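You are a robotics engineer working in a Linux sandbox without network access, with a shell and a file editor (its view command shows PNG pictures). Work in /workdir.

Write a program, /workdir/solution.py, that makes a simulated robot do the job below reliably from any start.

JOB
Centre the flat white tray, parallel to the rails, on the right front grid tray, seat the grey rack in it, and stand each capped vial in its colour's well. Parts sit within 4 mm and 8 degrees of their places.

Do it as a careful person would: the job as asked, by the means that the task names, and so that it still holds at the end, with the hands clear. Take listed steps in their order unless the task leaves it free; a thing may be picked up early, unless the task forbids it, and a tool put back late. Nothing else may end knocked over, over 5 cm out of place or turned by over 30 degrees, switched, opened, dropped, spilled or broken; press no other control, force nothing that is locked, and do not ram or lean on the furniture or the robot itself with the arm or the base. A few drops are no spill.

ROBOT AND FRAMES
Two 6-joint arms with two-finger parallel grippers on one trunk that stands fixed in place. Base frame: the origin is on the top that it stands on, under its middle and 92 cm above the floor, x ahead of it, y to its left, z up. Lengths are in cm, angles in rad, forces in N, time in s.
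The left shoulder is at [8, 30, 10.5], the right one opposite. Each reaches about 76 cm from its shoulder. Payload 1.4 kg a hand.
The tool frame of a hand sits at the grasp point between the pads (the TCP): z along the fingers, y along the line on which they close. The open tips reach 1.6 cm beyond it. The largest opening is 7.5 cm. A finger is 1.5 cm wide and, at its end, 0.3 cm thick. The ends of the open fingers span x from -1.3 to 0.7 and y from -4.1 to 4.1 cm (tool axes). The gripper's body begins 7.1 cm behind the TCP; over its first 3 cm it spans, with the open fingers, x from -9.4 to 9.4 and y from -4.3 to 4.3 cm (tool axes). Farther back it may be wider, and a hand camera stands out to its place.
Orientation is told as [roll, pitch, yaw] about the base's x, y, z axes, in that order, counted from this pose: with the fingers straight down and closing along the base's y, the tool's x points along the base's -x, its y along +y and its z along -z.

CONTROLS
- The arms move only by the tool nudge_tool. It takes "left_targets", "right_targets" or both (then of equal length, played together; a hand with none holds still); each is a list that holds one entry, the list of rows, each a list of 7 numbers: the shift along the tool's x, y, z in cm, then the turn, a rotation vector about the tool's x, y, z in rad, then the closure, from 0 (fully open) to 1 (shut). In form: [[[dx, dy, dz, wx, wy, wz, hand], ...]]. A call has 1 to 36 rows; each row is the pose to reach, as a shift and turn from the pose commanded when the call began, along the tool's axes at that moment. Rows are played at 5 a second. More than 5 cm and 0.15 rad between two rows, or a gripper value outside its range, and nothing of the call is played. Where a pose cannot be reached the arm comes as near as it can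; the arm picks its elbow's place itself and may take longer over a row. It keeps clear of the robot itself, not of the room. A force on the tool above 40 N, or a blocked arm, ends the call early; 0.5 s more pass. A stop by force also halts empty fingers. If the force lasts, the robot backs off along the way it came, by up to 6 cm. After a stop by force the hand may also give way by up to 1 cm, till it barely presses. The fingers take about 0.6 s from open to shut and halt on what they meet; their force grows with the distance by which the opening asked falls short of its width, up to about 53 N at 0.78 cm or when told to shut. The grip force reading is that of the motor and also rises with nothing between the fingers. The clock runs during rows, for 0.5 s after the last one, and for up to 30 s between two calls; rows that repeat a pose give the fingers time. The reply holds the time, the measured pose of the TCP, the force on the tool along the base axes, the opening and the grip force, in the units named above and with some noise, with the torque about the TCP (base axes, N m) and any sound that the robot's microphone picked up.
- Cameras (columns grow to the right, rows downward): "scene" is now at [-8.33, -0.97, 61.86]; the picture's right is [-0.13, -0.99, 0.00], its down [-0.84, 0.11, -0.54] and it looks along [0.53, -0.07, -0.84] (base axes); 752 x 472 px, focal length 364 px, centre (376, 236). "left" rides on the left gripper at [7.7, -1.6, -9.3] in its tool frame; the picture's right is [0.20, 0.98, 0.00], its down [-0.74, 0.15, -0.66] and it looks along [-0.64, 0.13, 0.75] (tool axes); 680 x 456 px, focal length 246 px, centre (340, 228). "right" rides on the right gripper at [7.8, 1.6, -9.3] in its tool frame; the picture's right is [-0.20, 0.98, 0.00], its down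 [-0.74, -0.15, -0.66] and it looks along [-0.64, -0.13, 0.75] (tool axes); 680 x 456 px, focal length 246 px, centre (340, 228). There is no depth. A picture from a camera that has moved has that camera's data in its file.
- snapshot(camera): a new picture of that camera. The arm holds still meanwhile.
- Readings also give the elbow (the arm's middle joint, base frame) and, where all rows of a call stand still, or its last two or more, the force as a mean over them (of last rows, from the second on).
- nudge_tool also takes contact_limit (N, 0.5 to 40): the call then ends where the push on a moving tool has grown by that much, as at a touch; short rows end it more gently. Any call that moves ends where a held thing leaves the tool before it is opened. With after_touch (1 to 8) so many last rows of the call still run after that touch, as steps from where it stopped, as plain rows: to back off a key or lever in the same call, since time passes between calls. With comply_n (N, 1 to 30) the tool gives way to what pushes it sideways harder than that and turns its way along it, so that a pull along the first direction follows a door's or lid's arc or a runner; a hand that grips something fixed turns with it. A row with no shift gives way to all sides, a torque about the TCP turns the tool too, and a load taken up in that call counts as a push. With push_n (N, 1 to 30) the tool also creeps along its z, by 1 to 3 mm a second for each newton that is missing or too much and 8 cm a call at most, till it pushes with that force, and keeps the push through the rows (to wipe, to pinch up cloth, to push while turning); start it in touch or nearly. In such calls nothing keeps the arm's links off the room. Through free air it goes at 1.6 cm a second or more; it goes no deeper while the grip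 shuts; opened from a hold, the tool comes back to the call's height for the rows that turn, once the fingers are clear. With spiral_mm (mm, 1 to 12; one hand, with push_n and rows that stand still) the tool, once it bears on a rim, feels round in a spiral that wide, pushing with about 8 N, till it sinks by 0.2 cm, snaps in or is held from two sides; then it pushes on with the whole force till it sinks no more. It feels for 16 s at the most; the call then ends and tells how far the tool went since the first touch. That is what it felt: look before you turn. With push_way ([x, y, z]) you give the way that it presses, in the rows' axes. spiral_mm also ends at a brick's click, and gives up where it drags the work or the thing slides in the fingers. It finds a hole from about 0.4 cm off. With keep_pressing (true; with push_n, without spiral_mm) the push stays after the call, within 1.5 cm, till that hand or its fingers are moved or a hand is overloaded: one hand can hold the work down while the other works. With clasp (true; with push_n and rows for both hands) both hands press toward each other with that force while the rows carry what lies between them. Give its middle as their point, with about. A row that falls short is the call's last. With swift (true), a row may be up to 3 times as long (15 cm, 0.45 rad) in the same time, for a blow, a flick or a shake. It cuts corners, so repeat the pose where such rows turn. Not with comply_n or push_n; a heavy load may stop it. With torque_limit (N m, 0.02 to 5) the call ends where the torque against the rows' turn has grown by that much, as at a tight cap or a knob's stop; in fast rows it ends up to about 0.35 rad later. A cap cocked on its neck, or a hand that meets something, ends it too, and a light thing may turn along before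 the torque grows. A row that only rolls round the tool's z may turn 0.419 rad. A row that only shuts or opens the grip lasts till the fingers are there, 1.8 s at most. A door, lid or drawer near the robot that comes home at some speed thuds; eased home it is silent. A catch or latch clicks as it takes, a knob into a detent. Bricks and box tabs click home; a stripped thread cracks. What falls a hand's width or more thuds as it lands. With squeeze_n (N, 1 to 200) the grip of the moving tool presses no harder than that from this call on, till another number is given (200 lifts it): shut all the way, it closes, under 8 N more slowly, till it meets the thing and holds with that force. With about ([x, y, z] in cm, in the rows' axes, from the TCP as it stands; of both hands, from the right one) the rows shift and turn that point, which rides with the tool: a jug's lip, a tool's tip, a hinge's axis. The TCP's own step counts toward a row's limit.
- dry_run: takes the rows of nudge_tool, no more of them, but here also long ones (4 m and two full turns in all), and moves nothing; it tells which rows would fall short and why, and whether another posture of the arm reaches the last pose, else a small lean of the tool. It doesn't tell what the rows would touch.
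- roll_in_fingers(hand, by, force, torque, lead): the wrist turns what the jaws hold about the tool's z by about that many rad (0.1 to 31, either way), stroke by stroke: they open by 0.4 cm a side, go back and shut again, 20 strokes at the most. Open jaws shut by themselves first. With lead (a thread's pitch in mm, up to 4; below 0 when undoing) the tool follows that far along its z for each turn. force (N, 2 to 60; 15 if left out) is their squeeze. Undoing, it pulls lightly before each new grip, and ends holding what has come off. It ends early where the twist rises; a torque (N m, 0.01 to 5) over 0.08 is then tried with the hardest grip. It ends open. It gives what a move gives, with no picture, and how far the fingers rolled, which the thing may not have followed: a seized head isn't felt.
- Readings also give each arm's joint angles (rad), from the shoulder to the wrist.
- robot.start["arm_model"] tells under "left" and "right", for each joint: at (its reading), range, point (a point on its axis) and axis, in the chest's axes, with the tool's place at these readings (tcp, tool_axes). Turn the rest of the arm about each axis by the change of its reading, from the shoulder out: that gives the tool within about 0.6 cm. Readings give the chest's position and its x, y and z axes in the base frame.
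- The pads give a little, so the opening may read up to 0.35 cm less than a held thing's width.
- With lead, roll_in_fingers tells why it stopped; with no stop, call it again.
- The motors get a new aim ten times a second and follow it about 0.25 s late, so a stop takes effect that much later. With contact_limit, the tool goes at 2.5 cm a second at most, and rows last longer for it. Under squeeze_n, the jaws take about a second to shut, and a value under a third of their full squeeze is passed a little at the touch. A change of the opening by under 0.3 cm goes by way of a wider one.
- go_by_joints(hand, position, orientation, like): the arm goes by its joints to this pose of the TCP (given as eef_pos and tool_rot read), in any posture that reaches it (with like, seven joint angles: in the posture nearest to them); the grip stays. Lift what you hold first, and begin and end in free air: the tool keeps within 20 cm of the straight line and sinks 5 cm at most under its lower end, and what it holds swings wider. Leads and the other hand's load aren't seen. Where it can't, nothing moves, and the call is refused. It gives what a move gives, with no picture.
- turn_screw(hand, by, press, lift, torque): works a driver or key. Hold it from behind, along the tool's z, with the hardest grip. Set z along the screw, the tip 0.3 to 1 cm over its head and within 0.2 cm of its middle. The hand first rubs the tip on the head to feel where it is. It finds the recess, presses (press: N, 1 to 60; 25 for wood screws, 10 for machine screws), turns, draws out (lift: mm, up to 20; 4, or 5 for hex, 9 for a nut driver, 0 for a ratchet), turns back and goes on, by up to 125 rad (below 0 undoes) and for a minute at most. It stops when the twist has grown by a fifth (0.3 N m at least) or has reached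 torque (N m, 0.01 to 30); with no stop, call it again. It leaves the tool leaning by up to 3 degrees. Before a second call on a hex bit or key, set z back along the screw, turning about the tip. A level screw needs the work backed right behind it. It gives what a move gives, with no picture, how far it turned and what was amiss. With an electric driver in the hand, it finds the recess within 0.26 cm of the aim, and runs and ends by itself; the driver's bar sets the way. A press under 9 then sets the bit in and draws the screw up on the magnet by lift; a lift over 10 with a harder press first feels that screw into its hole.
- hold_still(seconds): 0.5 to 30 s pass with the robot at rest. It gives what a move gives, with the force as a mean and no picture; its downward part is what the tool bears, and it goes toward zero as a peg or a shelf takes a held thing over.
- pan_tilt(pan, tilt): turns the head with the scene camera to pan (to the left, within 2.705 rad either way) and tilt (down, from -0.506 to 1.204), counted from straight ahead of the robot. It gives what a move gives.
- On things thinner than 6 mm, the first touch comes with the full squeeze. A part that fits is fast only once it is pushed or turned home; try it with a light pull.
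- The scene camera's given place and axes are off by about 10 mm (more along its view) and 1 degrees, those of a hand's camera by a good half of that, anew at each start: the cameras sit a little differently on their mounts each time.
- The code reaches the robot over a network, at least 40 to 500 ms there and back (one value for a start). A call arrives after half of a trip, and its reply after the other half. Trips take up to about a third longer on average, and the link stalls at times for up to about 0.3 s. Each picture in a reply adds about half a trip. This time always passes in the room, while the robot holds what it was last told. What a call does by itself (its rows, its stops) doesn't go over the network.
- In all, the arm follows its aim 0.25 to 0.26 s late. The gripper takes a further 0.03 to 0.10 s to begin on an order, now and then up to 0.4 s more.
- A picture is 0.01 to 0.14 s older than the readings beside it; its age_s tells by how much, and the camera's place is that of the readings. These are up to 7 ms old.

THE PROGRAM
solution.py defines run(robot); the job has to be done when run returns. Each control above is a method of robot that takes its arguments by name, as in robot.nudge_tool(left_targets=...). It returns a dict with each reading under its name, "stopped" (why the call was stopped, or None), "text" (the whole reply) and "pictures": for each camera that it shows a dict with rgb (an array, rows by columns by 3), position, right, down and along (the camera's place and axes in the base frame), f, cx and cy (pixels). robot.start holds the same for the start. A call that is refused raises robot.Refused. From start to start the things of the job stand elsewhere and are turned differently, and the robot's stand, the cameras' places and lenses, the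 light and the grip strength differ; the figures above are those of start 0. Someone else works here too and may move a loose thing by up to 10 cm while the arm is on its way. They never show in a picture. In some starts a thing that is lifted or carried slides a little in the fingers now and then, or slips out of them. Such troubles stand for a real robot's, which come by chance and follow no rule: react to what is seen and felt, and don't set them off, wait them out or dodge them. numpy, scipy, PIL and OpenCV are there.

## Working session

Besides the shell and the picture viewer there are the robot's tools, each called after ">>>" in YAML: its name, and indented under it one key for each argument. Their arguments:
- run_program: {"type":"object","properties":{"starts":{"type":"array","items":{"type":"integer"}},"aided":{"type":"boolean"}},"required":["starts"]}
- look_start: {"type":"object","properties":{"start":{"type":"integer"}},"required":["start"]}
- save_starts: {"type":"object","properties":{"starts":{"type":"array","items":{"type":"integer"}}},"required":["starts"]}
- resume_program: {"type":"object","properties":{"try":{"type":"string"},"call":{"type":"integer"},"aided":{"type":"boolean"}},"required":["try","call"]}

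Start 0 reads:
time: 0.0
left_eef_pos: [39.68, 29.36, 11.7]
left_tool_rot: [-0.014, 0.005, 0.002]
left_wrist_force: [0.6, 0.0, -0.1]
left_ft_torque: [-0.05, 0.0, 0.04]
left_width: 7.51
left_grip_force: 0.1
left_joint angles: [0.01, 0.431, 0.0, 1.333, 1.384, 1.557, 0.012]
left_elbow: [18.88, 29.81, 34.39]
right_eef_pos: [39.8, -29.33, 12.43]
right_tool_rot: [0.014, 0.012, -0.004]
right_wrist_force: [0.0, -0.3, -0.4]
right_ft_torque: [-0.01, -0.03, -0.02]
right_width: 7.46
right_grip_force: 0.1
right_joint angles: [0.01, 0.443, 0.0, 1.285, 1.424, 1.557, 0.014]
right_elbow: [19.23, -29.73, 34.25]
chest position: [0.0, 0.01, 10.49]
chest axes: [[1.0, 0.0, 0.0], [0.0, 1.0, 0.0], [0.0, 0.0, 1.0]]
head pan, tilt: [-0.126, 1.007]
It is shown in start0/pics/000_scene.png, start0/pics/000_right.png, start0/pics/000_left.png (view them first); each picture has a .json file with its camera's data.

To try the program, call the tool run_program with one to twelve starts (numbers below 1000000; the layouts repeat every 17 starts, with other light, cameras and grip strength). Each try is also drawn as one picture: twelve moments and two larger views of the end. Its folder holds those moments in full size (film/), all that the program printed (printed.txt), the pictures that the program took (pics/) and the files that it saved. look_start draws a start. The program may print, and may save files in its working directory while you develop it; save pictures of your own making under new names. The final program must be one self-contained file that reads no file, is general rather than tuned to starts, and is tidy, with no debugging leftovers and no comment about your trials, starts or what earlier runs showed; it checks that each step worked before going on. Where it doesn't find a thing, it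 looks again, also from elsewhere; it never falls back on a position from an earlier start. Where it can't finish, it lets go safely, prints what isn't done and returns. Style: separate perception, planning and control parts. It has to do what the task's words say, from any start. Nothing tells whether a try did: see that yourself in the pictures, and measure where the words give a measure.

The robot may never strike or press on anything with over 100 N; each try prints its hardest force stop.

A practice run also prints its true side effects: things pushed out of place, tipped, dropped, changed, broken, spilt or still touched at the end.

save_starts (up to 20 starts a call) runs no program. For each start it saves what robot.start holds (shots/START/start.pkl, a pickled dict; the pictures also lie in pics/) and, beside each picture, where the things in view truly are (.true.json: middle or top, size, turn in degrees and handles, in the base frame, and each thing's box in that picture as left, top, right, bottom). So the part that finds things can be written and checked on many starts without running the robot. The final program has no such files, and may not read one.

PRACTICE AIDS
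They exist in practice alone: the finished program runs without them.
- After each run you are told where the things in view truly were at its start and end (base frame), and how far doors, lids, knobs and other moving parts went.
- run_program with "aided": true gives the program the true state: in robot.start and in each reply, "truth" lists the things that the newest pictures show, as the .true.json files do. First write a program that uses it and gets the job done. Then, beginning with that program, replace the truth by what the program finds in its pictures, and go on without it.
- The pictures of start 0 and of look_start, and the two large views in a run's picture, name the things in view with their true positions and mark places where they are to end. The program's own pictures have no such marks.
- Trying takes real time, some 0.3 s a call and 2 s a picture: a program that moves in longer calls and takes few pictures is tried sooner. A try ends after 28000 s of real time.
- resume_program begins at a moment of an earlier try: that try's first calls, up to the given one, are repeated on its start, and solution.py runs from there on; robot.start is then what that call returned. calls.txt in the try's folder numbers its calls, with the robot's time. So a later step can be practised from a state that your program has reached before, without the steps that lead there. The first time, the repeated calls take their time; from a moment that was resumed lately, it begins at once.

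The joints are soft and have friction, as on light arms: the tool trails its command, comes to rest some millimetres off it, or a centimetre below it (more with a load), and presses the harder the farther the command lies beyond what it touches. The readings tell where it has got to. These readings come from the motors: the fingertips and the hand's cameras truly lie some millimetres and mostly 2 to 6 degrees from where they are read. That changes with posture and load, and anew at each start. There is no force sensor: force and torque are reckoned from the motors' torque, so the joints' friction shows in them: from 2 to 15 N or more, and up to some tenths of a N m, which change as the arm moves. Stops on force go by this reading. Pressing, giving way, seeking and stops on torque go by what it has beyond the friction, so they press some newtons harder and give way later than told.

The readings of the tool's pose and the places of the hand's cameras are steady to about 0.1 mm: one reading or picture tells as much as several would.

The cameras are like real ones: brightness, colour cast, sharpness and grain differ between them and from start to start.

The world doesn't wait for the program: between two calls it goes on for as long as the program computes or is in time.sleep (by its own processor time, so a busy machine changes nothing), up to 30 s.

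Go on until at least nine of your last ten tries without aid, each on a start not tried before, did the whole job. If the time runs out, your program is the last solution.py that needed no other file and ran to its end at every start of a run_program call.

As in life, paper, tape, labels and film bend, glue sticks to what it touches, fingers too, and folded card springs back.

```bash
cd /workdir; ls -laR . | head -50; cat start0/pics/*.json; nproc; free -g; python3 -V
```

```text
.:
total 16
drwxr-xr-x  4 agent agent 4096 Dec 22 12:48 .
drwxr-xr-x 22 root  root  4096 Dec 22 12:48 ..
drwxr-xr-x  2 agent agent 4096 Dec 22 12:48 pics
drwxr-xr-x  3 agent agent 4096 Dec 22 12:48 start0

./pics:
total 8
drwxr-xr-x 2 agent agent 4096 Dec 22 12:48 .
drwxr-xr-x 4 agent agent 4096 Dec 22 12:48 ..

./start0:
total 12
drwxr-xr-x 3 agent agent 4096 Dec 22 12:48 .
drwxr-xr-x 4 agent agent 4096 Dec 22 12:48 ..
drwxr-xr-x 2 agent agent 4096 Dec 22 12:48 pics

./start0/pics:
total 1364
drwxr-xr-x 2 agent agent   4096 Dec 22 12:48 .
drwxr-xr-x 3 agent agent   4096 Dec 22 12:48 ..
-rw-r--r-- 1 agent agent    195 Jan  1  1970 000_left.json
-rw-r--r-- 1 agent agent 461600 Jan  1  1970 000_left.png
-rw-r--r-- 1 agent agent    196 Jan  1  1970 000_right.json
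-rw-r--r-- 1 agent agent 382392 Jan  1  1970 000_right.png
-rw-r--r-- 1 agent agent    196 Jan  1  1970 000_scene.json
-rw-r--r-- 1 agent agent 524462 Jan  1  1970 000_scene.png
{"position": [31.84, 27.9, 21.08], "right": [-0.2045, 0.9787, -0.0125], "down": [0.7421, 0.1633, 0.6501], "along": [0.6384, 0.1237, -0.7597], "f": 246.0, "cx": 340.0, "cy": 228.0, "age_s": 0.051}{"position": [32.3, -27.93, 21.86], "right": [0.2063, 0.9785, 0.0105], "down": [0.7455, -0.1641, 0.6459], "along": [0.6337, -0.1254, -0.7634], "f": 246.0, "cx": 340.0, "cy": 228.0, "age_s": 0.039}{"position": [-8.33, -0.97, 61.86], "right": [-0.1255, -0.9921, 0.0], "down": [-0.8381, 0.1061, -0.5351], "along": [0.5308, -0.0672, -0.8448], "f": 364.2, "cx": 376.0, "cy": 236.0, "age_s": 0.029}2
               total        used        free      shared  buff/cache   available
Mem:               3           0           3           0           0           3
Swap:              0           0           0
Python 3.13.15
```

View /workdir/start0/pics/000_scene.png

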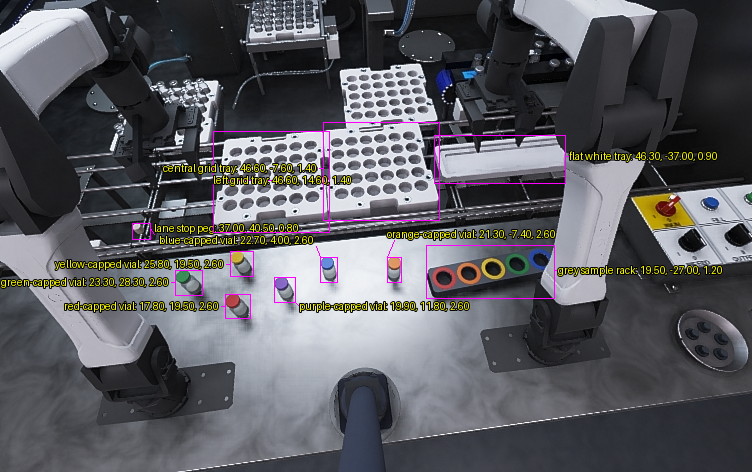

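View /workdir/start0/pics/000_right.png

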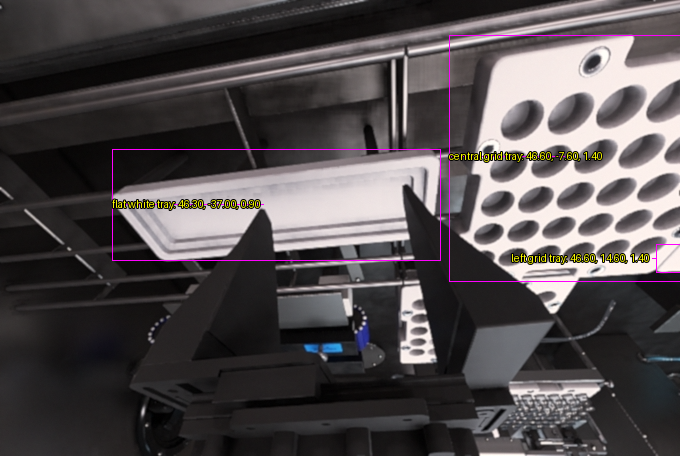

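View /workdir/start0/pics/000_left.png

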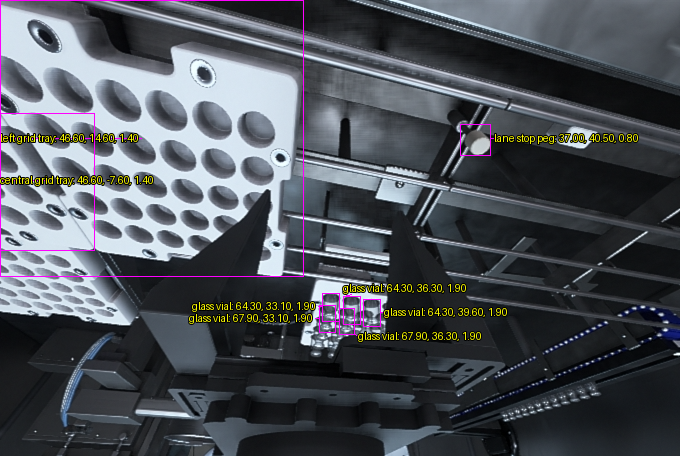

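>>> save_starts:
  starts: [0,1,2,3,4,5,6,7,8,9,10,11,12,13,14,15,16]

```text
shots/0: start.pkl, pics/000_scene.true.json, pics/000_right.true.json, pics/000_left.true.json
shots/1: start.pkl, pics/000_scene.true.json, pics/000_right.true.json, pics/000_left.true.json
shots/2: start.pkl, pics/000_scene.true.json, pics/000_right.true.json, pics/000_left.true.json
shots/3: start.pkl, pics/000_scene.true.json, pics/000_right.true.json, pics/000_left.true.json
shots/4: start.pkl, pics/000_scene.true.json, pics/000_right.true.json, pics/000_left.true.json
shots/5: start.pkl, pics/000_scene.true.json, pics/000_right.true.json, pics/000_left.true.json
shots/6: start.pkl, pics/000_scene.true.json, pics/000_right.true.json, pics/000_left.true.json
shots/7: start.pkl, pics/000_scene.true.json, pics/000_right.true.json, pics/000_left.true.json
shots/8: start.pkl, pics/000_scene.true.json, pics/000_right.true.json, pics/000_left.true.json
shots/9: start.pkl, pics/000_scene.true.json, pics/000_right.true.json, pics/000_left.true.json
shots/10: start.pkl, pics/000_scene.true.json, pics/000_right.true.json, pics/000_left.true.json
shots/11: start.pkl, pics/000_scene.true.json, pics/000_right.true.json, pics/000_left.true.json
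shots/12: start.pkl, pics/000_scene.true.json, pics/000_right.true.json, pics/000_left.true.json
shots/13: start.pkl, pics/000_scene.true.json, pics/000_right.true.json, pics/000_left.true.json
shots/14: start.pkl, pics/000_scene.true.json, pics/000_right.true.json, pics/000_left.true.json
shots/15: start.pkl, pics/000_scene.true.json, pics/000_right.true.json, pics/000_left.true.json
shots/16: start.pkl, pics/000_scene.true.json, pics/000_right.true.json, pics/000_left.true.json
```

>>> look_start:
  start: 1

```text
time: 0.0
left_eef_pos: [39.76, 29.38, 11.59]
left_tool_rot: [-0.012, 0.002, 0.004]
left_wrist_force: [-0.9, 0.4, 0.6]
left_ft_torque: [0.0, -0.06, -0.01]
left_width: 7.5
left_grip_force: 0.1
left_joint angles: [0.01, 0.429, 0.0, 1.339, 1.375, 1.559, 0.016]
left_elbow: [19.19, 30.08, 34.76]
right_eef_pos: [39.88, -29.42, 12.45]
right_tool_rot: [0.012, 0.009, -0.005]
right_wrist_force: [0.3, 0.2, -0.1]
right_ft_torque: [0.01, -0.03, 0.0]
right_width: 7.49
right_grip_force: 0.0
right_joint angles: [0.009, 0.443, 0.0, 1.285, 1.422, 1.559, 0.014]
right_elbow: [19.37, -29.98, 34.72]
chest position: [0.0, 0.0, 10.5]
chest axes: [[1.0, 0.0, 0.0], [0.0, 1.0, 0.0], [0.0, 0.0, 1.0]]
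head pan, tilt: [-0.538, 1.077]
pictures: runs/002_start1/pics/000_scene.png, runs/002_start1/pics/000_right.png, runs/002_start1/pics/000_left.png
```

```bash
cd /workdir; cat shots/0/pics/000_scene.true.json; echo; cat shots/0/pics/000_right.true.json; echo; python3 -c "
import pickle
s=pickle.load(open('shots/0/start.pkl','rb'))
for k,v in s.items():
    if k!='pictures': print(k,v)
    else:
        for c,p in v.items(): print(c,{a:(b if a!='rgb' else (b.shape,b.dtype)) for a,b in p.items()})
"; ls shots/0/pics; pip list 2>/dev/null
```

```text
{"time_s": 0.0, "things": [{"name": "flat white tray", "centre": [46.3, -37.0, 0.9], "size": [32.2, 9.4, 1.8], "yaw": -90.0, "tilt": 0, "foot_top_z": [0.0, 1.8], "box": [434, 135, 565, 183]}, {"name": "grey sample rack", "centre": [19.5, -27.0, 1.2], "size": [27.4, 4.7, 2.4], "yaw": -86.0, "tilt": 0, "foot_top_z": [0.0, 2.4], "box": [426, 245, 554, 298]}, {"name": "green-capped vial", "centre": [23.3, 28.3, 2.6], "size": [2.5, 2.5, 5.2], "yaw": -56.0, "tilt": 0, "foot_top_z": [0.0, 5.3], "box": [175, 270, 202, 295]}, {"name": "red-capped vial", "centre": [17.8, 19.5, 2.6], "size": [2.5, 2.5, 5.2], "yaw": -103.0, "tilt": 0, "foot_top_z": [0.0, 5.3], "box": [225, 294, 250, 318]}, {"name": "purple-capped vial", "centre": [19.9, 11.8, 2.6], "size": [2.5, 2.5, 5.2], "yaw": -72.0, "tilt": 0, "foot_top_z": [0.0, 5.3], "box": [274, 277, 295, 302]}, {"name": "yellow-capped vial", "centre": [25.8, 19.5, 2.6], "size": [2.5, 2.5, 5.2], "yaw": -112.0, "tilt": 0, "foot_top_z": [0.0, 5.3], "box": [230, 251, 253, 276]}, {"name": "blue-capped vial", "centre": [22.7, 4.0, 2.6], "size": [2.5, 2.5, 5.2], "yaw": -70.0, "tilt": 0, "foot_top_z": [0.0, 5.3], "box": [320, 257, 337, 282]}, {"name": "orange-capped vial", "centre": [21.3, -7.4, 2.6], "size":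 [2.5, 2.5, 5.2], "yaw": -57.0, "tilt": 0, "foot_top_z": [0.0, 5.3], "box": [387, 257, 401, 282]}, {"name": "lane stop peg", "centre": [37.0, 40.5, 0.8], "handles": [[37.0, 40.5, 1.6]], "moves": "slides", "axis": [0.0, 0.0, -1.0], "now": 0.0, "shut_open": [0.0, 2.5], "box": [132, 223, 150, 239]}, {"name": "left grid tray", "centre": [46.6, 14.6, 1.4], "size": [22.0, 23.2, 2.8], "yaw": -90.0, "tilt": 0, "foot_top_z": [0.0, 2.8], "box": [213, 131, 329, 232]}, {"name": "central grid tray", "centre": [46.6, -7.6, 1.4], "size": [22.0, 23.2, 2.8], "yaw": -90.0, "tilt": 0, "foot_top_z": [0.0, 2.8], "box": [323, 122, 439, 220]}, {"name": "glass vial", "centre": [64.3, 33.1, 1.9], "size": [2.5, 2.5, 4.8], "yaw": -151.0, "tilt": 0, "foot_top_z": [-0.5, 4.3]}, {"name": "glass vial", "centre": [64.3, 36.3, 1.9], "size": [2.5, 2.5, 4.8], "yaw": 172.0, "tilt": 0, "foot_top_z": [-0.5, 4.3]}, {"name": "glass vial", "centre": [64.3, 39.6, 1.9], "size": [2.5, 2.5, 4.8], "yaw": 135.0, "tilt": 0, "foot_top_z": [-0.5, 4.3]}, {"name": "glass vial", "centre": [67.9, 33.1, 1.9], "size": [2.5, 2.5, 4.8], "yaw": 71.0, "tilt": 0, "foot_top_z": [-0.5, 4.3]}, {"name": "glass vial", "centre": [67.9, 36.3, 1.9], "size": [2.5, 2.5, 4.8], "yaw": 34.0, "tilt": 0, "foot_top_z": [-0.5, 4.3]}]}
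{"time_s": 0.0, "things": [{"name": "flat white tray", "centre": [46.3, -37.0, 0.9], "size": [32.2, 9.4, 1.8], "yaw": -90.0, "tilt": 0, "foot_top_z": [0.0, 1.8], "box": [112, 149, 440, 260]}, {"name": "grey sample rack", "centre": [19.5, -27.0, 1.2], "size": [27.4, 4.7, 2.4], "yaw": -86.0, "tilt": 0, "foot_top_z": [0.0, 2.4]}, {"name": "green-capped vial", "centre": [23.3, 28.3, 2.6], "size": [2.5, 2.5, 5.2], "yaw": -56.0, "tilt": 0, "foot_top_z": [0.0, 5.3]}, {"name": "red-capped vial", "centre": [17.8, 19.5, 2.6], "size": [2.5, 2.5, 5.2], "yaw": -103.0, "tilt": 0, "foot_top_z": [0.0, 5.3]}, {"name": "purple-capped vial", "centre": [19.9, 11.8, 2.6], "size": [2.5, 2.5, 5.2], "yaw": -72.0, "tilt": 0, "foot_top_z": [0.0, 5.3]}, {"name": "yellow-capped vial", "centre": [25.8, 19.5, 2.6], "size": [2.5, 2.5, 5.2], "yaw": -112.0, "tilt": 0, "foot_top_z": [0.0, 5.3]}, {"name": "blue-capped vial", "centre": [22.7, 4.0, 2.6], "size": [2.5, 2.5, 5.2], "yaw": -70.0, "tilt": 0, "foot_top_z": [0.0, 5.3]}, {"name": "orange-capped vial", "centre": [21.3, -7.4, 2.6], "size": [2.5, 2.5, 5.2], "yaw": -57.0, "tilt": 0, "foot_top_z": [0.0, 5.3]}, {"name": "lane stop peg", "centre": [37.0, 40.5, 0.8], "handles": [[37.0, 40.5, 1.6]], "moves": "slides", "axis": [0.0, 0.0, -1.0], "now": 0.0, "shut_open": [0.0, 2.5]}, {"name": "left grid tray", "centre": [46.6, 14.6, 1.4], "size": [22.0, 23.2, 2.8], "yaw": -90.0, "tilt": 0, "foot_top_z": [0.0, 2.8], "box": [656, 244, 680, 272]}, {"name": "central grid tray", "centre": [46.6, -7.6, 1.4], "size": [22.0, 23.2, 2.8], "yaw": -90.0, "tilt": 0, "foot_top_z": [0.0, 2.8], "box": [449, 35, 680, 281]}, {"name": "glass vial", "centre": [64.3, 33.1, 1.9], "size": [2.5, 2.5, 4.8], "yaw": -151.0, "tilt": 0, "foot_top_z": [-0.5, 4.3]}, {"name": "glass vial", "centre":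 [64.3, 36.3, 1.9], "size": [2.5, 2.5, 4.8], "yaw": 172.0, "tilt": 0, "foot_top_z": [-0.5, 4.3]}, {"name": "glass vial", "centre": [64.3, 39.6, 1.9], "size": [2.5, 2.5, 4.8], "yaw": 135.0, "tilt": 0, "foot_top_z": [-0.5, 4.3]}, {"name": "glass vial", "centre": [67.9, 33.1, 1.9], "size": [2.5, 2.5, 4.8], "yaw": 71.0, "tilt": 0, "foot_top_z": [-0.5, 4.3]}, {"name": "glass vial", "centre": [67.9, 36.3, 1.9], "size": [2.5, 2.5, 4.8], "yaw": 34.0, "tilt": 0, "foot_top_z": [-0.5, 4.3]}]}
stopped None
text time: 0.0
left_eef_pos: [39.68, 29.36, 11.7]
left_tool_rot: [-0.014, 0.005, 0.002]
left_wrist_force: [0.6, 0.0, -0.1]
left_ft_torque: [-0.05, 0.0, 0.04]
left_width: 7.51
left_grip_force: 0.1
left_joint angles: [0.01, 0.431, 0.0, 1.333, 1.384, 1.557, 0.012]
left_elbow: [18.88, 29.81, 34.39]
right_eef_pos: [39.8, -29.33, 12.43]
right_tool_rot: [0.014, 0.012, -0.004]
right_wrist_force: [0.0, -0.3, -0.4]
right_ft_torque: [-0.01, -0.03, -0.02]
right_width: 7.46
right_grip_force: 0.1
right_joint angles: [0.01, 0.443, 0.0, 1.285, 1.424, 1.557, 0.014]
right_elbow: [19.23, -29.73, 34.25]
chest position: [0.0, 0.01, 10.49]
chest axes: [[1.0, 0.0, 0.0], [0.0, 1.0, 0.0], [0.0, 0.0, 1.0]]
head pan, tilt: [-0.126, 1.007]
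time 0.0
left_eef_pos [39.68, 29.36, 11.7]
left_tool_rot [-0.014, 0.005, 0.002]
left_wrist_force [0.6, 0.0, -0.1]
left_ft_torque [-0.05, 0.0, 0.04]
left_width 7.51
left_grip_force 0.1
left_joint angles [0.01, 0.431, 0.0, 1.333, 1.384, 1.557, 0.012]
left_elbow [18.88, 29.81, 34.39]
right_eef_pos [39.8, -29.33, 12.43]
right_tool_rot [0.014, 0.012, -0.004]
right_wrist_force [0.0, -0.3, -0.4]
right_ft_torque [-0.01, -0.03, -0.02]
right_width 7.46
right_grip_force 0.1
right_joint angles [0.01, 0.443, 0.0, 1.285, 1.424, 1.557, 0.014]
right_elbow [19.23, -29.73, 34.25]
chest position [0.0, 0.01, 10.49]
chest axes [[1.0, 0.0, 0.0], [0.0, 1.0, 0.0], [0.0, 0.0, 1.0]]
head pan, tilt [-0.126, 1.007]
scene {'position': array([-8.33, -0.97, 61.86]), 'right': array([-0.1255, -0.9921,  0.    ]), 'down': array([-0.8381,  0.1061, -0.5351]), 'along': array([ 0.5308, -0.0672, -0.8448]), 'f': 364.2, 'cx': 376.0, 'cy': 236.0, 'age_s': 0.029, 'rgb': ((472, 752, 3), dtype('uint8'))}
right {'position': array([ 32.3 , -27.93,  21.86]), 'right': array([0.2063, 0.9785, 0.0105]), 'down': array([ 0.7455, -0.1641,  0.6459]), 'along': array([ 0.6337, -0.1254, -0.7634]), 'f': 246.0, 'cx': 340.0, 'cy': 228.0, 'age_s': 0.039, 'rgb': ((456, 680, 3), dtype('uint8'))}
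left {'position': array([31.84, 27.9 , 21.08]), 'right': array([-0.2045,  0.9787, -0.0125]), 'down': array([0.7421, 0.1633, 0.6501]), 'along': array([ 0.6384,  0.1237, -0.7597]), 'f': 246.0, 'cx': 340.0, 'cy': 228.0, 'age_s': 0.051, 'rgb': ((456, 680, 3), dtype('uint8'))}
arm_model {'left': {'at': [0.01082, 0.43057, 0.0, 1.33326, 1.38335, 1.55753, 0.01274], 'range': [[-2.58309, 3.01942], [-1.53589, 2.05949], [0.0, 0.0], [0.03491, 3.05433], [-1.53589, 1.53589], [0.03491, 3.10669], [-2.05949, 2.05949]], 'point': [[6.0, 30.0, -4.09], [8.0, 29.98, 0.0], [8.0, 29.98, 0.0], [19.02, 29.86, 23.99], [44.21, 29.59, 25.18], [48.12, 29.55, 17.76], [44.15, 29.54, 14.25]], 'axis': [[0.0, 0.0, -1.0], [0.0108, 0.9999, 0.0], [0.0, 0.0, 0.0], [0.0108, 0.9999, 0.0], [0.0108, 0.9999, 0.0], [0.9999, -0.0108, -0.0056], [0.0057, 0.0131, 0.9999]], 'slides': [False, False, False, False, False, False, False], 'tcp': [39.68, 29.36, 1.18], 'tool_axes': [[-1.0, -0.0019, 0.0057], [-0.002, 0.9999, -0.0131], [-0.0057, -0.0131, -0.9999]]}, 'right': {'at': [0.01082, 0.44384, 0.0, 1.28491, 1.42401, 1.55683, 0.01396], 'range': [[-2.58309, 3.01942], [-1.53589, 2.05949], [0.0, 0.0], [0.03491, 3.05433], [-1.53589, 1.53589], [0.03491, 3.10669], [-2.05949, 2.05949]], 'point': [[6.0, -30.0, -4.09], [8.0, -29.98, 0.0], [8.0, -29.98, 0.0], [19.33, -29.85, 23.85], [44.47, -29.58, 25.92], [48.34, -29.54, 18.47], [44.35, -29.54, 14.99]], 'axis': [[0.0, 0.0, 1.0], [-0.0108, 0.9999, 0.0], [0.0, 0.0, 0.0], [-0.0108, 0.9999, 0.0], [-0.0108, 0.9999, 0.0], [-0.9999, -0.0108, 0.0112], [-0.0114, 0.0138, -0.9998]], 'slides': [False, False, False, False, False, False, False], 'tcp': [39.8, -29.34, 1.94], 'tool_axes': [[-0.9999, 0.0031, 0.0114], [0.0033, 0.9999, 0.0138], [-0.0114, 0.0138, -0.9998]]}}
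000_left.json
000_left.png
000_left.true.json
000_right.json
000_right.png
000_right.true.json
000_scene.json
000_scene.png
000_scene.true.json
```

View /workdir/runs/002_start1/pics/000_scene.png

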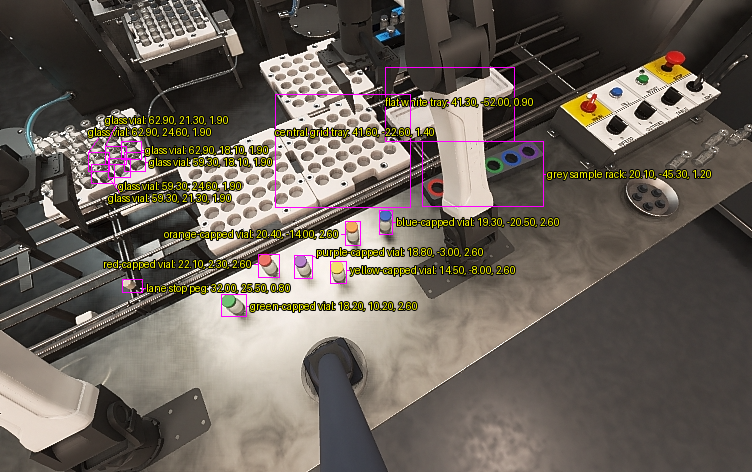

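View /workdir/shots/0/pics/000_scene.png

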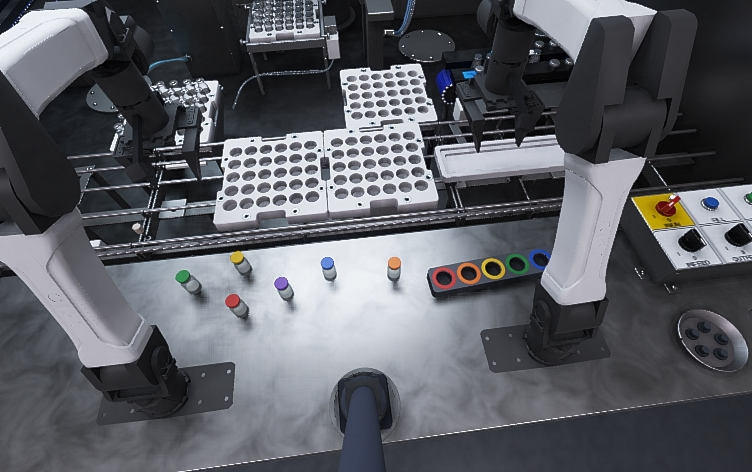

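```bash
cd /workdir; python3 -c "
import json,pickle
for i in range(17):
    t=json.load(open(f'shots/{i}/pics/000_scene.true.json'))['things']
    s=pickle.load(open(f'shots/{i}/start.pkl','rb'))
    p=s['pictures']
    print(i,s['head pan, tilt'],p['scene']['position'],p['scene']['f'],p['left']['f'],p['right']['f'],s['right_eef_pos'],s['left_eef_pos'])
    print('   ',' | '.join(f\"{x['name'].split()[0][:4]} {x['centre'][:2]} {x.get('yaw') if 'vial' not in x['name'] else ''} {x['size'] if 'vial' not in x['name'] else ''}\" for x in t if 'glass' not in x['name'] and 'peg' not in x['name'] and 'vial' not in x['name']))
    print('   ',' | '.join(f\"{x['name'].split()[0][:4]} {x['centre']}\" for x in t if 'capped' in x['name']))
    print('   ',set(x['name'] for x in t)-set(x['name'] for x in json.load(open(f'shots/0/pics/000_scene.true.json'))['things']))
"
python3 -c "
from PIL import Image
for k in range(3):
    M=Image.new('RGB',(752*2,472*3))
    for j in range(6):
        i=k*6+j
        if i<17: M.paste(Image.open(f'shots/{i}/pics/000_scene.png'),((j%2)*752,(j//2)*472))
    M.save(f'pics/m{k}.png')
"; python3 -c "import cv2,scipy,numpy;print(cv2.__version__,scipy.__version__,numpy.__version__)"; python3 -c "import matplotlib"; python3 -c "import mujoco"
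```

```text
0 [-0.126, 1.007] [-8.33 -0.97 61.86] 364.2 246.0 246.0 [39.8, -29.33, 12.43] [39.68, 29.36, 11.7]
    flat [46.3, -37.0] -90.0 [32.2, 9.4, 1.8] | grey [19.5, -27.0] -86.0 [27.4, 4.7, 2.4] | left [46.6, 14.6] -90.0 [22.0, 23.2, 2.8] | cent [46.6, -7.6] -90.0 [22.0, 23.2, 2.8]
    gree [23.3, 28.3, 2.6] | red- [17.8, 19.5, 2.6] | purp [19.9, 11.8, 2.6] | yell [25.8, 19.5, 2.6] | blue [22.7, 4.0, 2.6] | oran [21.3, -7.4, 2.6]
    set()
1 [-0.538, 1.077] [-9.83 -3.68 61.34] 352.9 246.0 246.0 [39.88, -29.42, 12.45] [39.76, 29.38, 11.59]
    flat [41.3, -52.0] -90.0 [32.2, 9.4, 1.8] | grey [20.1, -45.3] -95.0 [27.4, 4.7, 2.4] | cent [41.6, -22.6] -90.0 [22.0, 23.2, 2.8]
    gree [18.2, 10.2, 2.6] | red- [22.1, 2.3, 2.6] | purp [18.8, -3.0, 2.6] | yell [14.5, -8.0, 2.6] | blue [19.3, -20.5, 2.6] | oran [20.4, -14.0, 2.6]
    set()
2 [-0.253, 1.056] [-8.88 -1.84 61.49] 370.4 246.0 246.0 [39.88, -29.56, 12.87] [39.83, 29.44, 12.67]
    flat [46.3, -37.0] -90.0 [32.2, 9.4, 1.8] | grey [21.0, -21.2] -73.0 [27.4, 4.7, 2.4] | left [46.6, 14.6] -90.0 [22.0, 23.2, 2.8] | cent [46.6, -7.6] -90.0 [22.0, 23.2, 2.8]
    gree [9.7, 9.7, 2.6] | red- [25.6, 6.6, 2.6] | purp [19.0, 12.8, 2.6] | yell [13.7, 0.9, 2.6] | blue [26.1, -2.0, 2.6] | oran [19.7, -0.6, 2.6]
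    set()
3 [-0.099, 0.885] [-7.45 -0.86 62.85] 310.6 246.0 246.0 [39.8, -29.42, 12.48] [39.87, 29.41, 11.71]
4.12.0 1.16.1 2.3.5Traceback (most recent call last):
  File "<string>", line 8, in <module>
    print('   ',' | '.join(f"{x['name'].split()[0][:4]} {x['centre'][:2]} {x.get('yaw') if 'vial' not in x['name'] else ''} {x['size'] if 'vial' not in x['name'] else ''}" for x in t if 'glass' not in x['name'] and 'peg' not in x['name'] and 'vial' not in x['name']))
                ~~~~~~~~~~^^^^^^^^^^^^^^^^^^^^^^^^^^^^^^^^^^^^^^^^^^^^^^^^^^^^^^^^^^^^^^^^^^^^^^^^^^^^^^^^^^^^^^^^^^^^^^^^^^^^^^^^^^^^^^^^^^^^^^^^^^^^^^^^^^^^^^^^^^^^^^^^^^^^^^^^^^^^^^^^^^^^^^^^^^^^^^^^^^^^^^^^^^^^^^^^^^^^^^^^^^^^^^^^^^^^^^^^^^^^^^^^^^^^^^^^^^^^^^^^
  File "<string>", line 8, in <genexpr>
    print('   ',' | '.join(f"{x['name'].split()[0][:4]} {x['centre'][:2]} {x.get('yaw') if 'vial' not in x['name'] else ''} {x['size'] if 'vial' not in x['name'] else ''}" for x in t if 'glass' not in x['name'] and 'peg' not in x['name'] and 'vial' not in x['name']))
                                                                                                                             ~^^^^^^^^
KeyError: 'size'
Traceback (most recent call last):
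  File "<string>", line 1, in <module>
    import matplotlib
ModuleNotFoundError: No module named 'matplotlib'
```

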